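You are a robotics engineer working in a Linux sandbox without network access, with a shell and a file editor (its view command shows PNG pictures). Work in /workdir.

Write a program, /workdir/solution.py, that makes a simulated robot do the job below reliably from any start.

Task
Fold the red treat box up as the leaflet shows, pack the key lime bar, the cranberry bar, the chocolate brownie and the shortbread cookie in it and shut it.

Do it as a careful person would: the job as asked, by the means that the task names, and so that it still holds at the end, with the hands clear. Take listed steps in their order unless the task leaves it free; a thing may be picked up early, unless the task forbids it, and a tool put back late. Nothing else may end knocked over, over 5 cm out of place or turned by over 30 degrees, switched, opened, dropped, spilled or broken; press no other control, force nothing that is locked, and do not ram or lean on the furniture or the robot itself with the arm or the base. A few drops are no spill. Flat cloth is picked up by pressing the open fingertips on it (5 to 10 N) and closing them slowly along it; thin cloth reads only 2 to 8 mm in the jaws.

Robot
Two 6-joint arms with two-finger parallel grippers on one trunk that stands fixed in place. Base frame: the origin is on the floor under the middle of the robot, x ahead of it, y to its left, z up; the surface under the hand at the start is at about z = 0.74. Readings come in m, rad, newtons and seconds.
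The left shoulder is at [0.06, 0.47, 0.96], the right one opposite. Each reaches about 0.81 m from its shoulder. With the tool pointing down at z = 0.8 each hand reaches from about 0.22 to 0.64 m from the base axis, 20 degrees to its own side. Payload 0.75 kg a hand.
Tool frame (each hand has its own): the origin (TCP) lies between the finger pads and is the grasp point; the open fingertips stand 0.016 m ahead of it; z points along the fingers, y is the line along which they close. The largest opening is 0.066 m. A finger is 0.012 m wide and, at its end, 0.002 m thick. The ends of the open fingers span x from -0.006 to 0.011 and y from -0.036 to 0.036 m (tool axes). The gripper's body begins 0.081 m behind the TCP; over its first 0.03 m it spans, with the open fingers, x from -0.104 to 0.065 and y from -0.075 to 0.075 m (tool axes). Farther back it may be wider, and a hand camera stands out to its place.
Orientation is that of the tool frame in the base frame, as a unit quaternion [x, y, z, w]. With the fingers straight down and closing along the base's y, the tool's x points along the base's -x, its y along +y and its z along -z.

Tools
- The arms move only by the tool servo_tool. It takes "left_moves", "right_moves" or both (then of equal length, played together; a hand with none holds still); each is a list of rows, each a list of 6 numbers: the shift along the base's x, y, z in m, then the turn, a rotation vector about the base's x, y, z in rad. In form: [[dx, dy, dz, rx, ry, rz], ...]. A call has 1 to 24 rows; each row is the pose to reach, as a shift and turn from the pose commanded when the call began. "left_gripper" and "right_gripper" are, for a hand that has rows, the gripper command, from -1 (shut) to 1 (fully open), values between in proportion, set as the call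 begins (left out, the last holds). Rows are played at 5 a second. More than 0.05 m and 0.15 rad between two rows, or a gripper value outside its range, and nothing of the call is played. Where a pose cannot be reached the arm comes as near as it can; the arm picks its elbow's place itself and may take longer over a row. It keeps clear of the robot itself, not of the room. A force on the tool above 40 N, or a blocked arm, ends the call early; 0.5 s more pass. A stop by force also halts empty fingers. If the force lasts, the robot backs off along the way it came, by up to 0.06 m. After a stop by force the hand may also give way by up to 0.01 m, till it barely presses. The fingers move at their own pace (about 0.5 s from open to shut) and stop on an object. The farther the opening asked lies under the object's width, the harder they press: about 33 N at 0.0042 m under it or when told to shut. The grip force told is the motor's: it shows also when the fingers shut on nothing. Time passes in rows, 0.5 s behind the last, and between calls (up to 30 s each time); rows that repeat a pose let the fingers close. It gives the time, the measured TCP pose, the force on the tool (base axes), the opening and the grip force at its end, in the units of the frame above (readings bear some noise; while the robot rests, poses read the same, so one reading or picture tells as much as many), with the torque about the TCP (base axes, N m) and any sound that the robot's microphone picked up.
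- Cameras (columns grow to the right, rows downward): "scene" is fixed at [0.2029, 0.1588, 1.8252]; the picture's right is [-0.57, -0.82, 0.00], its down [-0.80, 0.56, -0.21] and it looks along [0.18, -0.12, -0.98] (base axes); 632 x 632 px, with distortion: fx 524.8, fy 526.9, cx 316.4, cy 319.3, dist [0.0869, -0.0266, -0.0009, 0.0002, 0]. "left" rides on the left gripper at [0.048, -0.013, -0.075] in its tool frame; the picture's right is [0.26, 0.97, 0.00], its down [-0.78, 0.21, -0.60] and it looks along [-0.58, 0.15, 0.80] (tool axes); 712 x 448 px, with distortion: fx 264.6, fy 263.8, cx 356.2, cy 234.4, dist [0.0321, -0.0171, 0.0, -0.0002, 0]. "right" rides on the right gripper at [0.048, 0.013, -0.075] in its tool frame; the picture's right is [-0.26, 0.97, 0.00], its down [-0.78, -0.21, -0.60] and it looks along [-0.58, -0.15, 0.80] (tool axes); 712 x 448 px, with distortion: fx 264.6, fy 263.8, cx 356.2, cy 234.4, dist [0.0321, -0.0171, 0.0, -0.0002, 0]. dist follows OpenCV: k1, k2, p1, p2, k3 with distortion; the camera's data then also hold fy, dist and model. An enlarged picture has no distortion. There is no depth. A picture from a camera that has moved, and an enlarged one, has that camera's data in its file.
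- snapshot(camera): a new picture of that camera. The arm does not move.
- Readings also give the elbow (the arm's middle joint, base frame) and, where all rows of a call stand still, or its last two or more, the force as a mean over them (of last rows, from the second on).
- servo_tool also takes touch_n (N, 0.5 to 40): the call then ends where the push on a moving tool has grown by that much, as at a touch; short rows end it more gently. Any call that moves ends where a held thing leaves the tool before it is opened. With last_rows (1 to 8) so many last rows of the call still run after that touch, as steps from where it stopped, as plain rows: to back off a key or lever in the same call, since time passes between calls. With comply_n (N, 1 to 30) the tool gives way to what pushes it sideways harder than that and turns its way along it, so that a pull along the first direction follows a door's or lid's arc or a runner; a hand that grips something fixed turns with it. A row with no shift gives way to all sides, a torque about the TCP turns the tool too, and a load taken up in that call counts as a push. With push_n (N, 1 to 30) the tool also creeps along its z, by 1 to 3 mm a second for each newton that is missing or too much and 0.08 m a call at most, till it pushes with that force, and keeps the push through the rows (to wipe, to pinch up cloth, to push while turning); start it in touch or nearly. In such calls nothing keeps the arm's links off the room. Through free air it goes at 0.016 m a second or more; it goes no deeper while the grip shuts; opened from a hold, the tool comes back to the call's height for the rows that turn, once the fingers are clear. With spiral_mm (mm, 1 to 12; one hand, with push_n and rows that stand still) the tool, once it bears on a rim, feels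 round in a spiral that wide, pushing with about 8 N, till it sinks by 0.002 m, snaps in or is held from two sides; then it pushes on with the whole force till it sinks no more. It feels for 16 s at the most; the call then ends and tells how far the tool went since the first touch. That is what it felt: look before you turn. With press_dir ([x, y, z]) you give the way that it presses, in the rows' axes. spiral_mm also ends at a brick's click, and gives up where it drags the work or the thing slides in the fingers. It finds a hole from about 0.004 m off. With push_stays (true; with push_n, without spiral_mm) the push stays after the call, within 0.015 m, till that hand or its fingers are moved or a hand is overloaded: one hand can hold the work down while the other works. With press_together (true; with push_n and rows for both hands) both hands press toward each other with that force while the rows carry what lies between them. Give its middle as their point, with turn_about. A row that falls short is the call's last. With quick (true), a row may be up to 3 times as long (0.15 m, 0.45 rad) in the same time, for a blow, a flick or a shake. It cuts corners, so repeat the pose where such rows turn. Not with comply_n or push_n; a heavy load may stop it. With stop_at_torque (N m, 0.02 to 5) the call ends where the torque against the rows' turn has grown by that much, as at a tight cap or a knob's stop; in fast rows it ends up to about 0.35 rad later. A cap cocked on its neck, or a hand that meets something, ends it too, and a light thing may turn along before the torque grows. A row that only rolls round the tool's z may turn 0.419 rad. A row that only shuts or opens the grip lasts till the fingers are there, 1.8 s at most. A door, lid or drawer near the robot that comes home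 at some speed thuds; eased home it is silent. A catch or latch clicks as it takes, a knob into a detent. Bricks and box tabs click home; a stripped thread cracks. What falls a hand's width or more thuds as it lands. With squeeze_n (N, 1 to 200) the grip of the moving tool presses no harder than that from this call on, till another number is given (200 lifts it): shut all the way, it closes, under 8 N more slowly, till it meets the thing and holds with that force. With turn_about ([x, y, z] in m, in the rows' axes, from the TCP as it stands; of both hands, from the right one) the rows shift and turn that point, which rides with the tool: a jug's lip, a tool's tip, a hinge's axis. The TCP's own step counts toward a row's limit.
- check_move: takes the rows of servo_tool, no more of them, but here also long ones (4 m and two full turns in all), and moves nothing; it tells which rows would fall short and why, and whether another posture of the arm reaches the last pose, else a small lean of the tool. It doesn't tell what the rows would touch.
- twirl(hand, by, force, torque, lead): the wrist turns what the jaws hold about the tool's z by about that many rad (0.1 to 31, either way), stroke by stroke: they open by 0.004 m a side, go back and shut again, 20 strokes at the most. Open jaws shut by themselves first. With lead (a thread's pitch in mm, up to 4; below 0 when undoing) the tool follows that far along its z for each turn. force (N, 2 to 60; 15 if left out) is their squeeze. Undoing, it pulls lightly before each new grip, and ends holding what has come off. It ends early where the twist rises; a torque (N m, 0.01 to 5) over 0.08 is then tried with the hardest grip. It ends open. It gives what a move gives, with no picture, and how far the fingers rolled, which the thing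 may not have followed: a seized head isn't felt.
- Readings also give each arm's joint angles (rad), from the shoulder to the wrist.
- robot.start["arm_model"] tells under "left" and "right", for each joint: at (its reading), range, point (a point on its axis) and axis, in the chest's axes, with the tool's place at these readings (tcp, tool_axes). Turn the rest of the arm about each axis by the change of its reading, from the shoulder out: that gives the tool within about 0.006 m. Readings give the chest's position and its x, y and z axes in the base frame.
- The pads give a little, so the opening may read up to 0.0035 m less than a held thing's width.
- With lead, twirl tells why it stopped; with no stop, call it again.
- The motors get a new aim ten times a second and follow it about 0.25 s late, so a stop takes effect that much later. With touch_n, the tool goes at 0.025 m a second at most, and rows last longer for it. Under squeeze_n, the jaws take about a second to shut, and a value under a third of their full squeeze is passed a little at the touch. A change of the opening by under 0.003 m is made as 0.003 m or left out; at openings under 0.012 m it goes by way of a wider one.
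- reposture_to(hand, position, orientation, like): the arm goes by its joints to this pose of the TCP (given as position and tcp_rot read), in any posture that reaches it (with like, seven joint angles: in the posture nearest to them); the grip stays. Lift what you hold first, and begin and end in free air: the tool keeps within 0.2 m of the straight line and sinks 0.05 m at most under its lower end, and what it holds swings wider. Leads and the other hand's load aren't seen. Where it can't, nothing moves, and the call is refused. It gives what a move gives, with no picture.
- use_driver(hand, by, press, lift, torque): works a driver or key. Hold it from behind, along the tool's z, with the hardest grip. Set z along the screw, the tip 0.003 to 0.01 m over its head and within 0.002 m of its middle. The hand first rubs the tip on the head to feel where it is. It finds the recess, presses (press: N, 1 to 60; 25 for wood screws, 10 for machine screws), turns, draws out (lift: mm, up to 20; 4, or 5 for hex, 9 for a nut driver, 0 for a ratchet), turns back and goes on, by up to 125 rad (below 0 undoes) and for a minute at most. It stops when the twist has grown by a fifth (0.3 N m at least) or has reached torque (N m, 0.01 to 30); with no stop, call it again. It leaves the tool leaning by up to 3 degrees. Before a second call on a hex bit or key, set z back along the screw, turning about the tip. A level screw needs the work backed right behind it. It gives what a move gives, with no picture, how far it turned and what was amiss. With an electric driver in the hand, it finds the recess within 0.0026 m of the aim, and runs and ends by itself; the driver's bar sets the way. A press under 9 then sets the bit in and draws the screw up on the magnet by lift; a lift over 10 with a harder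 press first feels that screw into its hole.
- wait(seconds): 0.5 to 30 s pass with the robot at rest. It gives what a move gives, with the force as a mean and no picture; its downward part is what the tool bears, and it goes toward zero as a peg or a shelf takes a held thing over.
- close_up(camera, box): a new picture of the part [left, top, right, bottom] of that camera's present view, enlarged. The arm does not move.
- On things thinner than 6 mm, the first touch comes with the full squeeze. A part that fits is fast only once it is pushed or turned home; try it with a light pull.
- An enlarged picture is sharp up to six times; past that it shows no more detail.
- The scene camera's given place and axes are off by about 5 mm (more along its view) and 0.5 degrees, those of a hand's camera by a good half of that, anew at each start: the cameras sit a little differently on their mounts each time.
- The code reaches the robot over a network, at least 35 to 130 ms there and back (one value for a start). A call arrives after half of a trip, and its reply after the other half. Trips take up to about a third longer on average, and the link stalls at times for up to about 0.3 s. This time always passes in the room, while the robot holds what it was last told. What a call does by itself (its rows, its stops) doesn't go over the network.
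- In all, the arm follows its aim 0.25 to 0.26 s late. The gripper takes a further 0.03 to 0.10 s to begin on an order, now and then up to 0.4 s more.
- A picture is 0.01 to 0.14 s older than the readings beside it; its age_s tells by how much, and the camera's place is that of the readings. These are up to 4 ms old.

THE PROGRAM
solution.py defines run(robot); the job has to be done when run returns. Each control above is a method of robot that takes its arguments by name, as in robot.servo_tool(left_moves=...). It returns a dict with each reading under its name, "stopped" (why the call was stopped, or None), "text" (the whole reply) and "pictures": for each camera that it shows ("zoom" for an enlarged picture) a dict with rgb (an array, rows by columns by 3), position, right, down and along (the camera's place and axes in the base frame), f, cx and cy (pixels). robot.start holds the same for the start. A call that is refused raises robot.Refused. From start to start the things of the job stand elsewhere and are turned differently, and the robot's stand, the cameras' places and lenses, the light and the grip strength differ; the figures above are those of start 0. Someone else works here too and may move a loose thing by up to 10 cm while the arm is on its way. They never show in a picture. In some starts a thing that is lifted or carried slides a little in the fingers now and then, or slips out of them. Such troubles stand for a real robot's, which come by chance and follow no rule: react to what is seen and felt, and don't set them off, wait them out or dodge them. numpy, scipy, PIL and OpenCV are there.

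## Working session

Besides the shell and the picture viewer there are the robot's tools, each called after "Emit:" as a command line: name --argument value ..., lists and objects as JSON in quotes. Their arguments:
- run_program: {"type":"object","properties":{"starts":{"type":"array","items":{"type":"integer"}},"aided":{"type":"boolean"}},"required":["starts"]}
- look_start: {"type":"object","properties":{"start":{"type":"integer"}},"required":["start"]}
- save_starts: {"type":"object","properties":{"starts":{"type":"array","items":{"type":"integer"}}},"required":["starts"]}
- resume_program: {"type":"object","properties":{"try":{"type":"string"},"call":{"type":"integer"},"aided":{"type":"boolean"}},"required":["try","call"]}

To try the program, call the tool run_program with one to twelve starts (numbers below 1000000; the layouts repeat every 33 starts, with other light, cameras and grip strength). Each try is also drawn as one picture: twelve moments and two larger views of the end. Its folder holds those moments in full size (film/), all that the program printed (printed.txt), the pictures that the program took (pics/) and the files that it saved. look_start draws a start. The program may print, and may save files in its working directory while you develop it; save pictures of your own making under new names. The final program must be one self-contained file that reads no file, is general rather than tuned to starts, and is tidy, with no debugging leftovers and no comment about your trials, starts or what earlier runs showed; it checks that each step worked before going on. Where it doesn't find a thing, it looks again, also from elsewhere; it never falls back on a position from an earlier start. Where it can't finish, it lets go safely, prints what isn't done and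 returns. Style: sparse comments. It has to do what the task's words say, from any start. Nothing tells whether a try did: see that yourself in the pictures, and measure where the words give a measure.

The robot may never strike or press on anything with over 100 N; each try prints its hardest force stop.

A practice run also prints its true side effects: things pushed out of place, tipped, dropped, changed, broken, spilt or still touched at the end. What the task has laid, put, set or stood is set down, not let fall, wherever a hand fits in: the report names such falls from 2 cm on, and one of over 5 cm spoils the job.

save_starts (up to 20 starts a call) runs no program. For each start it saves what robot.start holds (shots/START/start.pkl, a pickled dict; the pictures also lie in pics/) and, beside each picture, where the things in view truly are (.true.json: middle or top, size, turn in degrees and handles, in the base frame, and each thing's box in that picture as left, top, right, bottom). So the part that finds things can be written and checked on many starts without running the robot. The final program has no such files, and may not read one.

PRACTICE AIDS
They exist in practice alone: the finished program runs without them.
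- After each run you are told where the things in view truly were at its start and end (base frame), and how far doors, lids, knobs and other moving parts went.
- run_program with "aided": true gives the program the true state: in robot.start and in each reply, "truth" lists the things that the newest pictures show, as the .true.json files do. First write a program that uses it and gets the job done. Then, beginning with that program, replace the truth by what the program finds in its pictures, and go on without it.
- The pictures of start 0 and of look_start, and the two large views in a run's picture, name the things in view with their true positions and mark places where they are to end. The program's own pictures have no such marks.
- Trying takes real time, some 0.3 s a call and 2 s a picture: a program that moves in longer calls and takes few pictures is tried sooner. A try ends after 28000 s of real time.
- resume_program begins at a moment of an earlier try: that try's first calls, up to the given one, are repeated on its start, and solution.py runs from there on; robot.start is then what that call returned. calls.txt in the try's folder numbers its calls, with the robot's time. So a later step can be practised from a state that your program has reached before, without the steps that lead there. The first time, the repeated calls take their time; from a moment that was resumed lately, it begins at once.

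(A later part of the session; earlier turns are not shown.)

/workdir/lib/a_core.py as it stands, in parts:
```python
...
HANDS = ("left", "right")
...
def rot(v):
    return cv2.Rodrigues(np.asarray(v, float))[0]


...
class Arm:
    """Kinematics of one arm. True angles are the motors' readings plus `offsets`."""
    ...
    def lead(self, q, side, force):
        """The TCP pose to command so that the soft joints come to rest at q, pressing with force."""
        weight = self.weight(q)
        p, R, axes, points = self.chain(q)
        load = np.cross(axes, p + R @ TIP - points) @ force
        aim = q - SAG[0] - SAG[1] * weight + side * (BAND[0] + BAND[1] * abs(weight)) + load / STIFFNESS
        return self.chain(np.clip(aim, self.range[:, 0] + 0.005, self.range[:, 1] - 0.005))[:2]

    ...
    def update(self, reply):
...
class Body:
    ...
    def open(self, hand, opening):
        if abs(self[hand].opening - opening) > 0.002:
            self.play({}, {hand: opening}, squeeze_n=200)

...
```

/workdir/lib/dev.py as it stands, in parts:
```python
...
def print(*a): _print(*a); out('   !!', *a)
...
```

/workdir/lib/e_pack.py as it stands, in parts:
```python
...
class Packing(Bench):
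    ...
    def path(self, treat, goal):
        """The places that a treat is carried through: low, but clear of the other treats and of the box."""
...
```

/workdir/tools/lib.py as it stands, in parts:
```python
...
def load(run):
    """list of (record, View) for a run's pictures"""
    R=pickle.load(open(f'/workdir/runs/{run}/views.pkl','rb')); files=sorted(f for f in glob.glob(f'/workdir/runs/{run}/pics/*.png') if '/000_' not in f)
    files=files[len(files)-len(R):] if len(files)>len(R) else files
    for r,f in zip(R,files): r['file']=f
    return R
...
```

View /workdir/view/m.png

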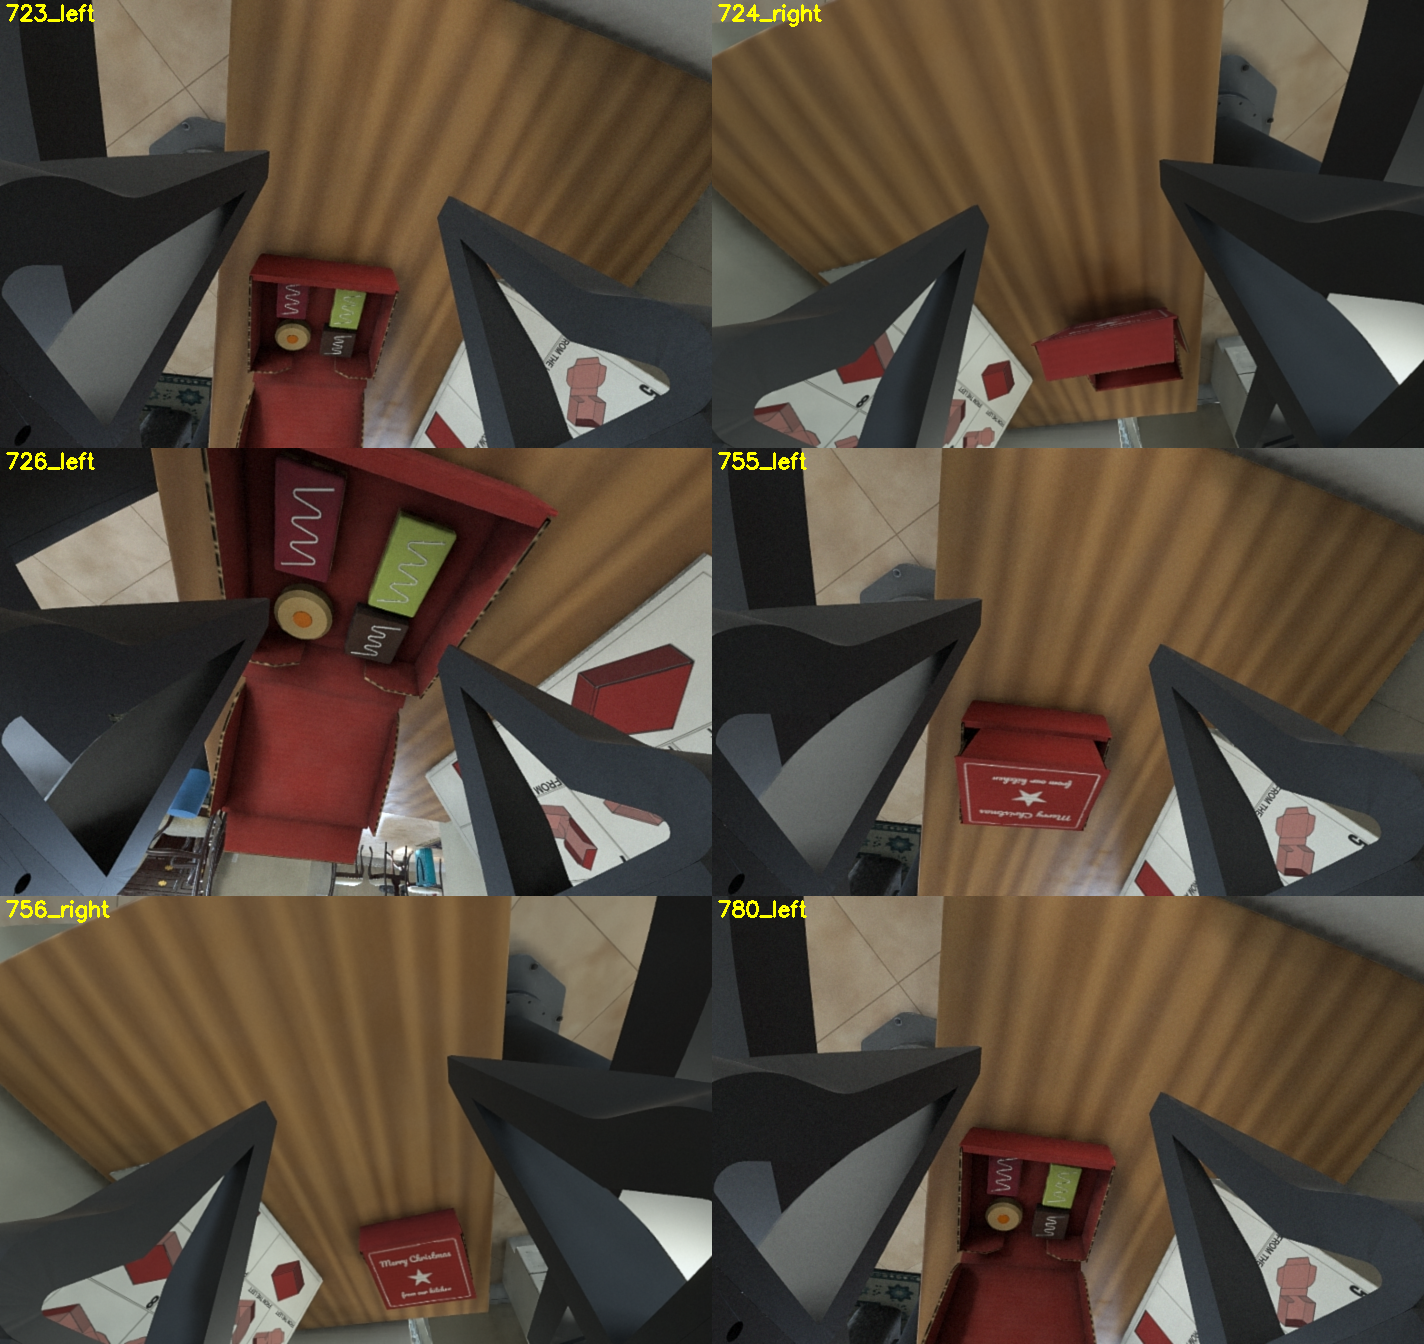

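```bash
cd /workdir && python3 - <<'EOF'
import cv2,numpy as np
d='runs/062_start23/pics/'
def c(n,x,y,w=110): 
    im=cv2.imread(d+n+'.png'); im=cv2.getRectSubPix(im,(2*w,2*w),(x,y)); im=(255*(im/255.)**0.6).astype(np.uint8); return cv2.resize(im,(700,700),interpolation=cv2.INTER_CUBIC)
cv2.imwrite('view/m.png',np.hstack([c('755_left',320,315,95),c('756_right',418,362,75)]))
EOF
for r in runs/059_* runs/061_*; do echo $r $(grep -A3 'SHUT THE' $r/dev.txt | grep -v '^\[ck' | tr '\n' ' ' | sed 's/box([^)]*) mm[0-9.]* //' | cut -c1-190); done
```

```text
runs/059_start0 c505 t940 SHUT THE LID c518 t971 stopped in row 3 (left hand): the held thing left the tool; the commanded pose is now the measured one c533 t993 [95,96] fs=91 nfe=90 ffe=90 front=89
runs/059_start11 c499 t927 SHUT THE LID c523 t976 [97,94] nfe=90 ffe=90 front=89 top=94 inner=85 lid=93 flap=87 nw=88 fw=95 err(-1,0,0.7) gauge lid 105
runs/059_start12 c499 t931 SHUT THE LID c523 t979 [95,94] ns=89 nfe=90 ffe=90 front=89 top=84 inner=95 lid=91 flap=88 nw=88 err(-1,-1,0.3) gauge lid 105
runs/059_start13 c497 t938 SHUT THE LID c521 t987 [95,94] ns=89 nfe=90 ffe=90 front=89 top=88 inner=91 lid=91 flap=88 nw=88 fw=102 err(-0,-1,0.4) gauge lid 105
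runs/059_start15 c484 t886 SHUT THE LID c508 t934 [95,95] ns=90 nfe=90 ffe=90 front=89 top=94 inner=85 lid=92 flap=87 nw=88 fw=101 err(0,0,0.4) gauge lid 105
runs/059_start16 c517 t924 SHUT THE LID c541 t971 [96,95] ns=90 nfe=90 ffe=90 front=89 top=94 inner=85 lid=92 flap=87 nw=88 fw=102 err(-0,-1,0.2) gauge lid 105
runs/059_start18 c479 t921 SHUT THE LID c503 t970 [96,95] ns=90 fs=90 nfe=90 ffe=90 front=89 top=91 inner=88 lid=92 flap=87 nw=88 fw=97 err(-0,-2,-0.1) gauge lid 105
runs/059_start3 c499 t928 SHUT THE LID c523 t977 [95,95] ns=89 nfe=90 ffe=90 front=89 top=85 inner=94 lid=92 flap=88 nw=88 fw=102 err(1,0,-0.2) gauge lid 105
runs/059_start6 c553 t1068 SHUT THE LID c577 t1118 [95,95] ns=89 fs=91 nbe=90 fbe=89 front=89 top=88 inner=91 back=87 lid=92 flap=88 nw=88 fw=102 err(-0,-1,0.4) gauge lid 105
runs/059_start8 c547 t1003 SHUT THE LID c571 t1052 [96,95] ns=89 nfe=90 ffe=90 front=90 top=80 inner=99 lid=92 flap=88 nw=88 err(0,-0,-0.6) gauge lid 105
runs/061_start34 c518 t950 SHUT THE LID c542 t997 [95,95] ns=90 nfe=90 ffe=90 front=89 top=94 inner=85 lid=93 flap=87 nw=88 fw=95 err(2,-0,-0.3) gauge lid 105
runs/061_start35 c499 t956 SHUT THE LID c523 t1006 [95,95] fs=91 nfe=90 ffe=90 front=89 top=94 inner=85 lid=92 flap=88 nw=88 fw=95 err(0,-1,0.2) gauge lid 105
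runs/061_start37 c501 t924 SHUT THE LID c525 t972 [96,96] ns=90 nfe=90 ffe=90 front=89 top=94 inner=85 lid=94 flap=86 nw=88 err(-1,-0,-0.5) gauge lid 105
runs/061_start38 c494 t935 SHUT THE LID c507 t967 stopped in row 3 (left hand): the held thing left the tool; the commanded pose is now the measured one c522 t989 [96,95] nfe=90 ffe=90 front=89 top=94
runs/061_start40
runs/061_start42 c551 t1005 SHUT THE LID c575 t1053 [96,95] ns=90 nfe=90 ffe=90 front=89 top=94 inner=85 lid=92 flap=88 nw=88 fw=94 err(-2,-1,0.1) gauge lid 105
runs/061_start43 c526 t956 SHUT THE LID c550 t1003 [96,96] ns=90 fs=91 nfe=90 ffe=90 front=89 top=94 inner=85 lid=93 flap=87 nw=88 fw=95 err(-1,0,-0.7) gauge lid 105
runs/061_start44 c481 t893 SHUT THE LID c494 t924 stopped in row 3 (left hand): the held thing left the tool; the commanded pose is now the measured one c508 t945 [97,94] ns=90 fs=91 nfe=90 ffe=90 fro
runs/061_start47 c513 t944 SHUT THE LID c513 t944 SLIDE THE BOX INTO PLACE c522 t956 [94,95] nfe=90 ffe=90 front=89 top=94 inner=85 flap=67 nw=87 fw=94 err(-0,3,0.6)
runs/061_start50 c504 t902 SHUT THE LID c528 t950 [96,95] ns=90 fs=91 nfe=90 ffe=90 front=89 top=92 inner=87 lid=92 flap=88 nw=88 fw=95 err(-0,-0,0.3) gauge lid 105
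```

View /workdir/view/m.png

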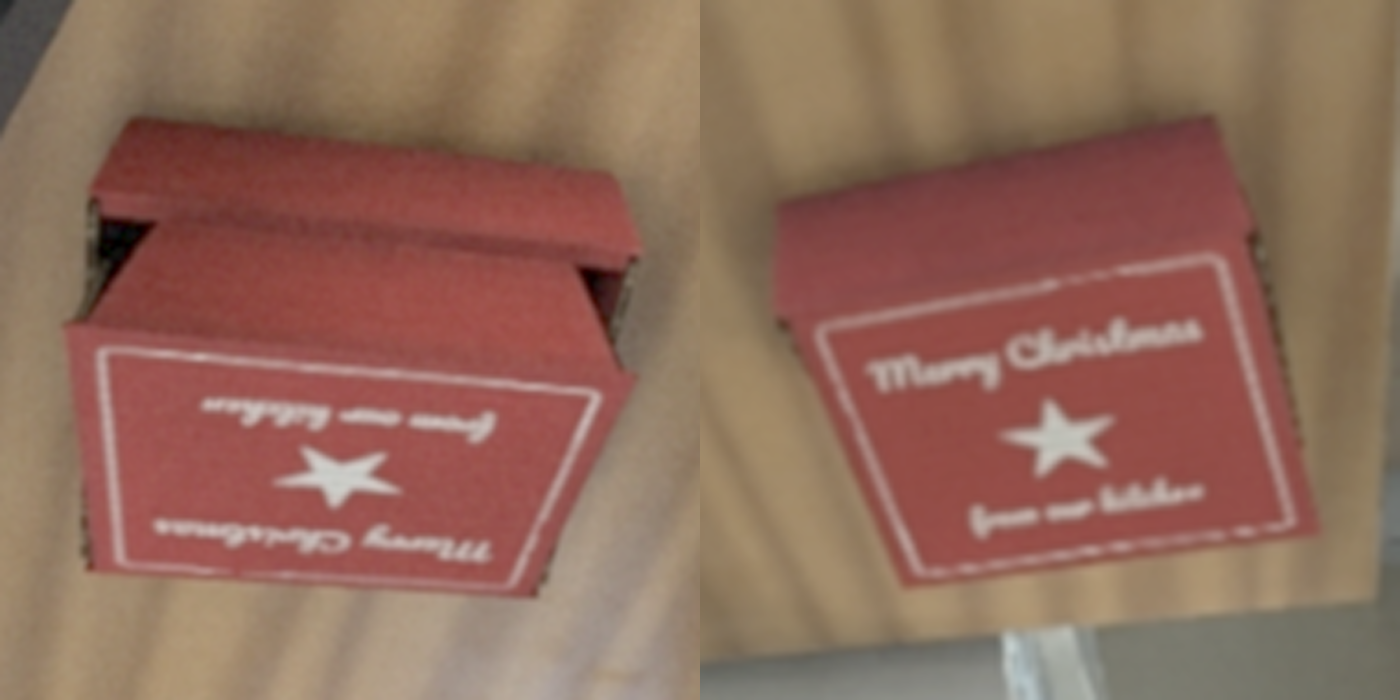

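```bash
cd /workdir && cat tools/trace.py; for a in "061_start38 shut left 502 513" "061_start44 shut left 489 500" "061_start35 shut left 507 514"  "061_start34 shut left 526 533"; do echo == $a; python3 tools/trace.py $a | cut -c1-170; done
```

```text
"""tools/trace.py RUN CK hand c0 c1 : tip positions in the box frame after each call"""
import sys; sys.path.insert(0,'/workdir/tools')
from lib import *
run,ck,hand,c0,c1=sys.argv[1:4]+[int(sys.argv[4]),int(sys.argv[5])]
d=pickle.load(open(f'/workdir/runs/{run}/ck_{ck}.pkl','rb')); L=pickle.load(open(f'/workdir/runs/{run}/log.pkl','rb'))
a=Arm.__new__(Arm); a.__dict__.update(d['arms'][hand]); box=Box(*d['box'][1:])
first=int(os.environ.get("FIRST",0))
for i,(name,kw,r) in enumerate(L):
    n=first+i+1
    if c0<=n<=c1 and hand+'_position' in r:
        a.update(r); p=a.actual(); w=a.opening
        T={k:t['now'] for t in r.get('truth') or [] for k,v in TRUE.items() if t['name']=='red treat box '+v}
        print(n,name[:5],len(kw.get(hand+'_moves',[])),f'w{w*1000:.1f}',box.local(p.p-p.R[:,1]*w/2).round(0),box.local(p.p+p.R[:,1]*w/2).round(0),'F',(a.felt@box.R).round(0),r.get('heard') or '',(r.get('stopped') or '')[:40])
== 061_start38 shut left 502 513
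502 servo 5 w0.0 [   1. -114.   84.] [   1. -114.   84.] F [-7.  3. -4.]  
503 servo 11 w31.8 [ -0. -43. 144.] [  0. -65. 121.] F [ 2. -1.  2.]  
504 servo 0 w31.8 [  0. -43. 143.] [  0. -66. 121.] F [ 1. -0.  3.]  
505 servo 9 w32.0 [  1. -33. 124.] [  1. -65. 119.] F [ 7. -8.  1.]  
506 servo 22 w32.8 [  1. -45.  74.] [  1. -73.  58.] F [-7.  6. -0.]  
507 servo 5 w32.0 [  1. -44.  75.] [  1. -75.  66.] F [-3.  4.  1.]  stopped in row 3 (left hand): the held t
508 servo 3 w32.0 [ -3. -48.  81.] [ -3. -80.  80.] F [ 8. -7.  1.]  
509 servo 5 w31.8 [ -6. -44.  59.] [ -6. -76.  59.] F [ 3. -4.  3.]  
510 servo 1 w32.0 [ -7. -43.  58.] [ -6. -75.  58.] F [-1.  1.  4.]  
511 servo 1 w32.0 [ -4. -45.  53.] [ -4. -77.  53.] F [ 2. -3.  3.]  
512 servo 1 w32.0 [ -3. -45.  50.] [ -3. -77.  50.] F [-2.  0.  3.]  
513 wait 0 w32.0 [ -2. -46.  49.] [ -2. -78.  49.] F [-0. -2.  2.]  
== 061_start44 shut left 489 500
489 servo 5 w0.0 [   0. -113.   86.] [   0. -113.   86.] F [-6.  3. -5.]  
490 servo 11 w31.9 [  1. -42. 144.] [  1. -64. 122.] F [-1.  1.  5.]  
491 servo 0 w31.9 [  1. -42. 143.] [  1. -65. 121.] F [-0. -0.  4.]  
492 servo 9 w32.1 [ -0. -34. 124.] [ -0. -66. 119.] F [ 6. -8.  2.]  
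493 servo 22 w33.0 [  2. -45.  73.] [  2. -74.  57.] F [-6.  5. -1.]  
494 servo 5 w32.0 [  0. -46.  74.] [  0. -77.  66.] F [-4.  3.  1.]  stopped in row 3 (left hand): the held t
495 servo 3 w32.0 [ -3. -47.  81.] [ -3. -79.  80.] F [ 6. -7.  2.]  
496 servo 5 w32.0 [ -6. -45.  58.] [ -6. -77.  58.] F [ 4. -4.  4.]  
497 servo 1 w32.0 [ -5. -44.  55.] [ -5. -76.  55.] F [0. 1. 3.]  
498 servo 1 w32.0 [ -3. -45.  52.] [ -3. -77.  52.] F [ 2. -4.  2.]  
499 wait 0 w32.0 [ -3. -45.  51.] [ -3. -77.  51.] F [ 1. -3.  2.]  
500 servo 0 w32.0 [ -3. -45.  51.] [ -3. -77.  51.] F [ 2. -2.  3.]  
== 061_start35 shut left 507 514
507 servo 5 w0.0 [  -0. -113.   86.] [  -0. -113.   86.] F [-6.  3. -4.]  
508 servo 11 w32.0 [  0. -42. 144.] [  0. -65. 121.] F [-1.  2.  4.]  
509 servo 0 w32.0 [  0. -43. 143.] [  0. -65. 121.] F [-0.  1.  5.]  
510 servo 9 w32.0 [  1. -34. 123.] [  1. -66. 119.] F [ 6. -8.  1.]  
511 servo 22 w32.0 [  1. -46.  74.] [  1. -74.  58.] F [-6.  6. -3.]  
512 servo 5 w32.3 [  1. -48.  73.] [  1. -80.  73.] F [ 6. -6.  2.]  
513 servo 5 w32.0 [ -1. -46.  49.] [ -0. -78.  49.] F [ 6. -7.  4.]  
514 wait 0 w32.0 [ -1. -46.  48.] [ -1. -78.  49.] F [ 6. -7.  4.]  
== 061_start34 shut left 526 533
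526 servo 5 w0.0 [  -1. -112.   86.] [  -1. -112.   86.] F [-7.  2. -5.]  
527 servo 11 w31.9 [ -0. -42. 144.] [ -0. -65. 122.] F [-2.  1.  4.]  
528 servo 0 w31.9 [ -0. -43. 144.] [ -0. -66. 121.] F [-2.  1.  4.]  
529 servo 9 w32.2 [  0. -34. 124.] [  0. -65. 119.] F [ 7. -7.  1.]  
530 servo 22 w31.4 [  1. -44.  76.] [  1. -72.  60.] F [-5.  5. -3.]  
531 servo 5 w37.9 [ -0. -45.  76.] [  0. -83.  75.] F [ 8. -6.  4.]  
532 servo 5 w32.8 [ -4. -46.  51.] [ -4. -79.  51.] F [-1. -1.  3.]  
533 wait 0 w32.3 [ -4. -45.  50.] [ -4. -78.  50.] F [ 1. -1.  3.]  
```

```bash
cd /workdir && cat > /tmp/s1.py <<'EOF'
import sys; sys.path.insert(0,'/workdir/tools')
from lib import *
import glob
for run in sorted(glob.glob('/workdir/runs/061_*')+glob.glob('/workdir/runs/059_*')):
    L=pickle.load(open(run+'/log.pkl','rb')); d=pickle.load(open(run+'/ck_fold_ears.pkl','rb'))
    for i,(name,kw,r) in enumerate(L):
        if r.get('stopped') and 'left the tool' in r['stopped']:
            print(run[-11:],i+1,name,r['stopped'][:40], [ (k,len(v)) for k,v in kw.items() if 'moves' in k])
            for hand in HANDS:
                a=Arm.__new__(Arm); a.__dict__.update(d['arms'][hand]); a.update(r)
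                cmd=a.measured; sag=a.lead(a.read,np.zeros(6),np.zeros(3))[0]-a.measured[0]; o=[]
                a.update(L[i-1][2]) if hand+'_position' in L[i-1][2] else 0
                moved=cmd[0]-a.measured[0]
                for n2,k2,r2 in L[i+1:i+5]:
                    if n2=='reposture_to' and k2['hand']==hand: break
                    if hand+'_position' not in r2: continue
                    if hand+'_moves' in k2:
                        row=np.array(k2[hand+'_moves'][-1]); cmd=(cmd[0]+row[:3],rot(row[3:])@cmd[1])
                    a.update(r2); o.append(((a.lead(a.read,np.zeros(6),np.zeros(3))[0]-cmd[0])*1000).round(0))
                print('    ',hand,'moved',(moved*1000).round(0),'sag',(sag*1000).round(0),'est cmd - assumed',*o)
EOF
python3 /tmp/s1.py; python3 - <<'EOF'
import pickle
L=pickle.load(open('/workdir/runs/061_start38/log.pkl','rb'))
print(L[506][2]['text'])
EOF
```

```text
/059_start0 518 servo_tool stopped in row 3 (left hand): the held t [('left_moves', 5)]
     left moved [ 1. -1.  5.] sag [ 5. -4. 11.] est cmd - assumed [ 5.  0. 13.] [ 7.  1. 14.] [ 9. -0. 17.] [10. -2. 17.]
     right moved [-0. -0.  0.] sag [ 4.  5. 16.] est cmd - assumed [ 4.  5. 16.] [ 6.  3. 16.] [ 6.  3. 16.] [ 6.  3. 16.]
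059_start18 261 servo_tool stopped in row 2 (left hand): the held t [('left_moves', 2)]
     left moved [-0.  3. -5.] sag [ 5. -4. 12.] est cmd - assumed [ 2. -3.  5.] [ 5. -8. 15.] [  8. -11.  23.] [  3. -12.   7.]
     right moved [ 0. -0.  0.] sag [ 5.  5. 18.] est cmd - assumed [ 8. 18. 38.] [ 8. 18. 38.] [13. 32. 72.] [13. 32. 72.]
059_start18 263 servo_tool stopped in row 1 (left hand): the held t [('left_moves', 1)]
     left moved [ 1.  2. -3.] sag [ 5. -4. 12.] est cmd - assumed [ 8. -7. 19.] [ 3. -9.  3.] [ 3. -8.  4.] [ 7. -6. 18.]
     right moved [ 0. -1.  0.] sag [ 5.  5. 17.] est cmd - assumed [10. 20. 51.] [10. 20. 51.] [10. 20. 51.] [10. 20. 51.]
/059_start3 275 servo_tool stopped in row 1 (left hand): the held t [('left_moves', 1)]
     left moved [ 0.  3. -2.] sag [ 5. -5. 12.] est cmd - assumed [-0. -5.  2.] [ 0. -9.  3.] [ 0. -8.  4.] [ 4. -6. 16.]
     right moved [-0.  0.  0.] sag [ 5.  6. 16.] est cmd - assumed [18. 25. 56.] [18. 25. 56.] [18. 25. 56.] [18. 25. 56.]
/059_start6 278 servo_tool stopped in row 2 (left hand): the held t [('left_moves', 2)]
     left moved [ 1.  3. -4.] sag [ 5. -4. 11.] est cmd - assumed [ 2. -4.  6.] [ 4. -7. 14.] [-0. -9.  3.] [-0. -9.  3.]
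     right moved [-0.  0.  0.] sag [ 5.  6. 17.] est cmd - assumed [11. 24. 48.] [12. 24. 48.] [12. 23. 48.] [12. 23. 48.]
061_start34 265 servo_tool stopped in row 1 (left hand): the held t [('left_moves', 1)]
     left moved [ 0.  3. -3.] sag [ 5. -5. 12.] est cmd - assumed [ 1. -4.  1.] [  1. -11.   3.] [  0. -11.   4.] [ 4. -8. 16.]
     right moved [-0.  1.  0.] sag [ 5.  6. 16.] est cmd - assumed [15. 18. 41.] [15. 17. 41.] [15. 17. 41.] [15. 17. 41.]
061_start35 291 servo_tool stopped in row 2 (left hand): the held t [('left_moves', 2)]
     left moved [ 1.  3. -4.] sag [ 5. -4. 11.] est cmd - assumed [ 1. -6.  5.] [ 6. -9. 16.] [  2. -11.   6.] [  2. -10.   6.]
     right moved [-0.  0.  0.] sag [ 5.  5. 17.] est cmd - assumed [10. 19. 38.] [10. 18. 37.] [10. 17. 37.] [ 9. 17. 38.]
061_start37 294 servo_tool stopped in row 1 (left hand): the held t [('left_moves', 1)]
     left moved [-1.  2. -3.] sag [ 5. -4. 11.] est cmd - assumed [-1. -2.  1.] [  0. -11.   3.] [  0. -11.   3.] [ 4. -8. 17.]
     right moved [-0.  0.  0.] sag [ 5.  5. 17.] est cmd - assumed [ 9. 20. 39.] [ 9. 19. 39.] [ 9. 19. 39.] [ 9. 19. 39.]
061_start38 507 servo_tool stopped in row 3 (left hand): the held t [('left_moves', 5)]
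     left moved [ 5. -1.  8.] sag [ 5. -4. 11.] est cmd - assumed [ 4.  0. 13.] [ 7.  1. 16.] [ 9. -1. 18.] [ 8. -1. 17.]
     right moved [ 0. -0. -0.] sag [ 4.  5. 16.] est cmd - assumed [ 4.  5. 16.] [ 4.  4. 16.] [ 4.  4. 16.] [ 4.  4. 16.]
061_start40 518 servo_tool stopped in row 5 (left hand): the held t [('left_moves', 24)]
     left moved [ -4. -25.  32.] sag [ 6. -0. 12.] est cmd - assumed [ 9.  4. 12.] [ 7.  4. 12.] [ 5. -1.  1.]
     right moved [0. 0. 0.] sag [2. 1. 9.] est cmd - assumed [2. 1. 9.] [2. 1. 9.] [2. 1. 9.] [2. 1. 9.]
061_start42 344 servo_tool stopped in row 2 (left hand): the held t [('left_moves', 2)]
     left moved [ 0.  4. -5.] sag [ 5. -5. 11.] est cmd - assumed [3. 1. 3.] [ 8. -9. 16.] [  2. -11.   5.] [  2. -11.   5.]
     right moved [-0.  0. -0.] sag [ 5.  6. 17.] est cmd - assumed [ 9. 18. 41.] [10. 17. 41.] [ 9. 17. 41.] [ 9. 18. 41.]
061_start44 494 servo_tool stopped in row 3 (left hand): the held t [('left_moves', 5)]
     left moved [ 3. -0.  7.] sag [ 5. -4. 11.] est cmd - assumed [ 4. -1. 12.] [ 7.  1. 15.] [ 7. -1. 15.] [ 7. -1. 15.]
     right moved [-0. -0. -0.] sag [ 4.  4. 16.] est cmd - assumed [ 4.  4. 16.] [ 5.  4. 16.] [ 5.  4. 16.] [ 5.  4. 16.]
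061_start50 254 servo_tool stopped in row 2 (left hand): the held t [('left_moves', 2)]
     left moved [ 0.  3. -6.] sag [ 5. -4. 12.] est cmd - assumed [-1. -1.  1.] [ 7. -7. 16.] [10. -9. 18.] [  3. -12.   7.]
     right moved [-0.  0.  0.] sag [ 5.  6. 17.] est cmd - assumed [14. 26. 54.] [15. 24. 54.] [22. 39. 88.] [22. 39. 88.]
061_start50 256 servo_tool stopped in row 1 (left hand): the held t [('left_moves', 1)]
     left moved [ 2.  3. -2.] sag [ 5. -4. 12.] est cmd - assumed [ 8. -6. 14.] [ 1. -9.  3.] [ 1. -8.  3.] [ 5. -6. 15.]
     right moved [ 0. -2.  0.] sag [ 5.  6. 17.] est cmd - assumed [12. 20. 51.] [12. 21. 51.] [12. 21. 51.] [12. 21. 51.]
clock: 966.7
left_position: [0.4126, 0.1563, 0.8232]
left_tcp_rot: [0.004, 0.995, -0.101, 0.007]
left_force: [3.2, -3.4, 0.6]
left_wrist_torque: [0.1, 0.09, 0.04]
left_gripper_width: 0.032
left_grip_force: 0.0
left_joint angles: [0.663, 0.513, 0.0, 1.674, 0.204, 0.829, 0.527]
left_elbow: [0.217, 0.347, 1.192]
right_position: [0.4228, -0.0041, 0.7949]
right_tcp_rot: [-0.628, 0.644, 0.31, 0.309]
right_force: [-1.8, -2.7, -0.1]
right_wrist_torque: [0.07, 0.01, 0.03]
right_gripper_width: 0.0
right_grip_force: 23.5
right_joint angles: [0.707, 0.805, 0.0, 1.525, 1.421, 0.642, -1.984]
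right_elbow: [0.256, -0.303, 1.1251]
left joints allow a turn about the tool's z of: [3.491, -2.443]
chest position: [0.0, -0.0, 0.96]
chest axes: [[1.0, 0.0, 0.0], [0.0, 1.0, 0.0], [0.0, 0.0, 1.0]]
stopped in row 3 (left hand): the held thing left the tool; the commanded pose is now the measured one
```

```bash
cd /workdir && cat > /tmp/s2.py <<'EOF'
import sys; sys.path.insert(0,'/workdir/tools')
from lib import *
import glob
for run,lo,hi in (('059_start18',258,268),('061_start35',289,295),('061_start50',252,260),('061_start34',263,268)):
    L=pickle.load(open('runs/'+run+'/log.pkl','rb')); print(run)
    for i in range(lo-1,hi):
        name,kw,r=L[i]
        if 'left_force' in r: print(' ',i+1,name[:5],*[f"{h[0]}: row{(np.array(kw[h+'_moves'][-1][:3])*1000).round(0) if h+'_moves' in kw else '':} p{(np.array(r[h+'_position'])*1000).round(0)} F{np.round(r[h+'_force'])}" for h in HANDS],'STOP' if r.get('stopped') else '')
EOF
python3 /tmp/s2.py
```

```text
059_start18
  258 repos l: row p[422. 242. 861.] F[-0.  1.  3.] r: row p[431.  26. 761.] F[-5. -5. 25.] 
  259 servo l: row[  7. -58. -92.] p[428. 175. 776.] F[ 1. -3.  8.] r: row p[431.  26. 761.] F[-5. -4. 25.] 
  260 servo l: row[  1. -28.  10.] p[429. 158. 778.] F[-9. 10.  4.] r: row p[431.  26. 761.] F[-4. -5. 25.] 
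  261 servo l: row[-1. 10. -9.] p[429. 160. 773.] F[ 2. -2.  0.] r: row p[431.  26. 761.] F[-2. -4.  2.] STOP
  262 servo l: row[ 6. -2. 15.] p[432. 159. 781.] F[ 3. -2. -4.] r: row[ -4. -17. -21.] p[431.  22. 761.] F[-0.  4.  6.] 
  263 servo l: row[ -3.   6. -13.] p[432. 161. 778.] F[ 2. -1.  2.] r: row p[431.  21. 761.] F[-3. -2.  2.] STOP
  264 servo l: row[-2.  3. -8.] p[432. 162. 778.] F[-2.  1.  5.] r: row[ -5. -13. -34.] p[431.  22. 761.] F[-5. -5. 18.] 
  265 servo l: row[ 5.  5. 16.] p[432. 165. 778.] F[  9. -10.  -8.] r: row p[431.  22. 761.] F[-5. -5. 19.] 
  266 wait l: row p[432. 165. 778.] F[ 8. -8. -6.] r: row p[431.  23. 761.] F[-4. -4. 18.] 
  267 servo l: row[ -4.  -4. -13.] p[432. 164. 779.] F[-7.  6.  4.] r: row p[431.  23. 761.] F[-3. -4. 18.] 
  268 servo l: row[ 0. -2. -0.] p[433. 163. 779.] F[-8.  8.  5.] r: row p[431.  23. 761.] F[-4. -3. 17.] 
061_start35
  289 servo l: row[  9. -57. -92.] p[408. 169. 775.] F[ 1. -3.  6.] r: row p[418.  15. 762.] F[-2. -3. 24.] 
  290 servo l: row[  2. -28.   9.] p[408. 153. 778.] F[-6.  5.  3.] r: row p[418.  15. 762.] F[-2. -2. 24.] 
  291 servo l: row[-1. 10. -9.] p[409. 156. 774.] F[ 1. -2.  0.] r: row p[418.  15. 762.] F[-3. -4.  3.] STOP
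  292 servo l: row[ 7. -0. 15.] p[412. 154. 782.] F[ 3. -3. -4.] r: row[ -5. -18. -21.] p[418.  11. 763.] F[8. 9. 6.] 
  293 servo l: row[ -3.   4. -12.] p[414. 155. 781.] F[ 1. -1.  4.] r: row p[418.  10. 763.] F[6. 8. 7.] 
  294 servo l: row[ 2.  5. 11.] p[412. 159. 782.] F[ 10. -11.  -8.] r: row p[418.   9. 763.] F[5. 7. 7.] 
  295 wait l: row p[412. 159. 782.] F[ 8. -9. -6.] r: row p[418.   9. 763.] F[5. 6. 7.] 
061_start50
  252 servo l: row[  2. -59. -92.] p[424. 176. 774.] F[ 0. -3.  7.] r: row p[418.  27. 760.] F[-3. -3. 24.] 
  253 servo l: row[  0. -29.   9.] p[422. 158. 777.] F[-1.  1.  4.] r: row p[418.  27. 760.] F[-2. -3. 25.] 
  254 servo l: row[-1. 10. -9.] p[422. 161. 771.] F[ 2. -1.  1.] r: row p[418.  27. 761.] F[-4. -4.  2.] STOP
  255 servo l: row[ 9. -5. 15.] p[425. 159. 776.] F[-4.  2. -5.] r: row[ -9. -21. -37.] p[419.  26. 761.] F[ 6. 10. 14.] 
  256 servo l: row[ -7.   9. -16.] p[427. 162. 775.] F[ 1. -2.  0.] r: row p[419.  25. 761.] F[-2. -3.  2.] STOP
  257 servo l: row[-4.  1. -4.] p[426. 162. 772.] F[ 6. -5.  1.] r: row[ -7. -15. -34.] p[420.  25. 760.] F[-4. -4. 18.] 
  258 servo l: row[ 7.  7. 16.] p[425. 165. 778.] F[ 9. -9. -8.] r: row p[420.  25. 761.] F[-5. -3. 19.] 
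  259 wait l: row p[425. 166. 778.] F[ 7. -8. -7.] r: row p[420.  25. 761.] F[-4. -4. 19.] 
  260 servo l: row[ -4.  -4. -13.] p[426. 165. 777.] F[-8.  6.  2.] r: row p[420.  25. 761.] F[-2. -3. 18.] 
061_start34
  263 servo l: row[  0. -29.   9.] p[419. 148. 774.] F[-7.  8.  4.] r: row p[411.  18. 754.] F[-5. -6. 28.] 
  264 servo l: row[-1. 10. -9.] p[419. 152. 768.] F[-2.  1.  5.] r: row p[411.  18. 754.] F[-6. -7. 27.] 
  265 servo l: row[-0.  3. -3.] p[419. 155. 765.] F[-4.  3. -1.] r: row p[411.  18. 754.] F[ 3.  5. -1.] STOP
  266 servo l: row[ 7. -4. 17.] p[422. 152. 771.] F[ 6. -6. -6.] r: row[-10. -15. -24.] p[412.  15. 755.] F[8. 9. 8.] 
  267 servo l: row[1. 8. 2.] p[423. 153. 775.] F[ 9. -9. -7.] r: row p[412.  14. 755.] F[ 5.  6. 10.] 
  268 wait l: row p[422. 153. 776.] F[ 3. -6. -6.] r: row p[412.  14. 755.] F[4. 6. 9.] 
```

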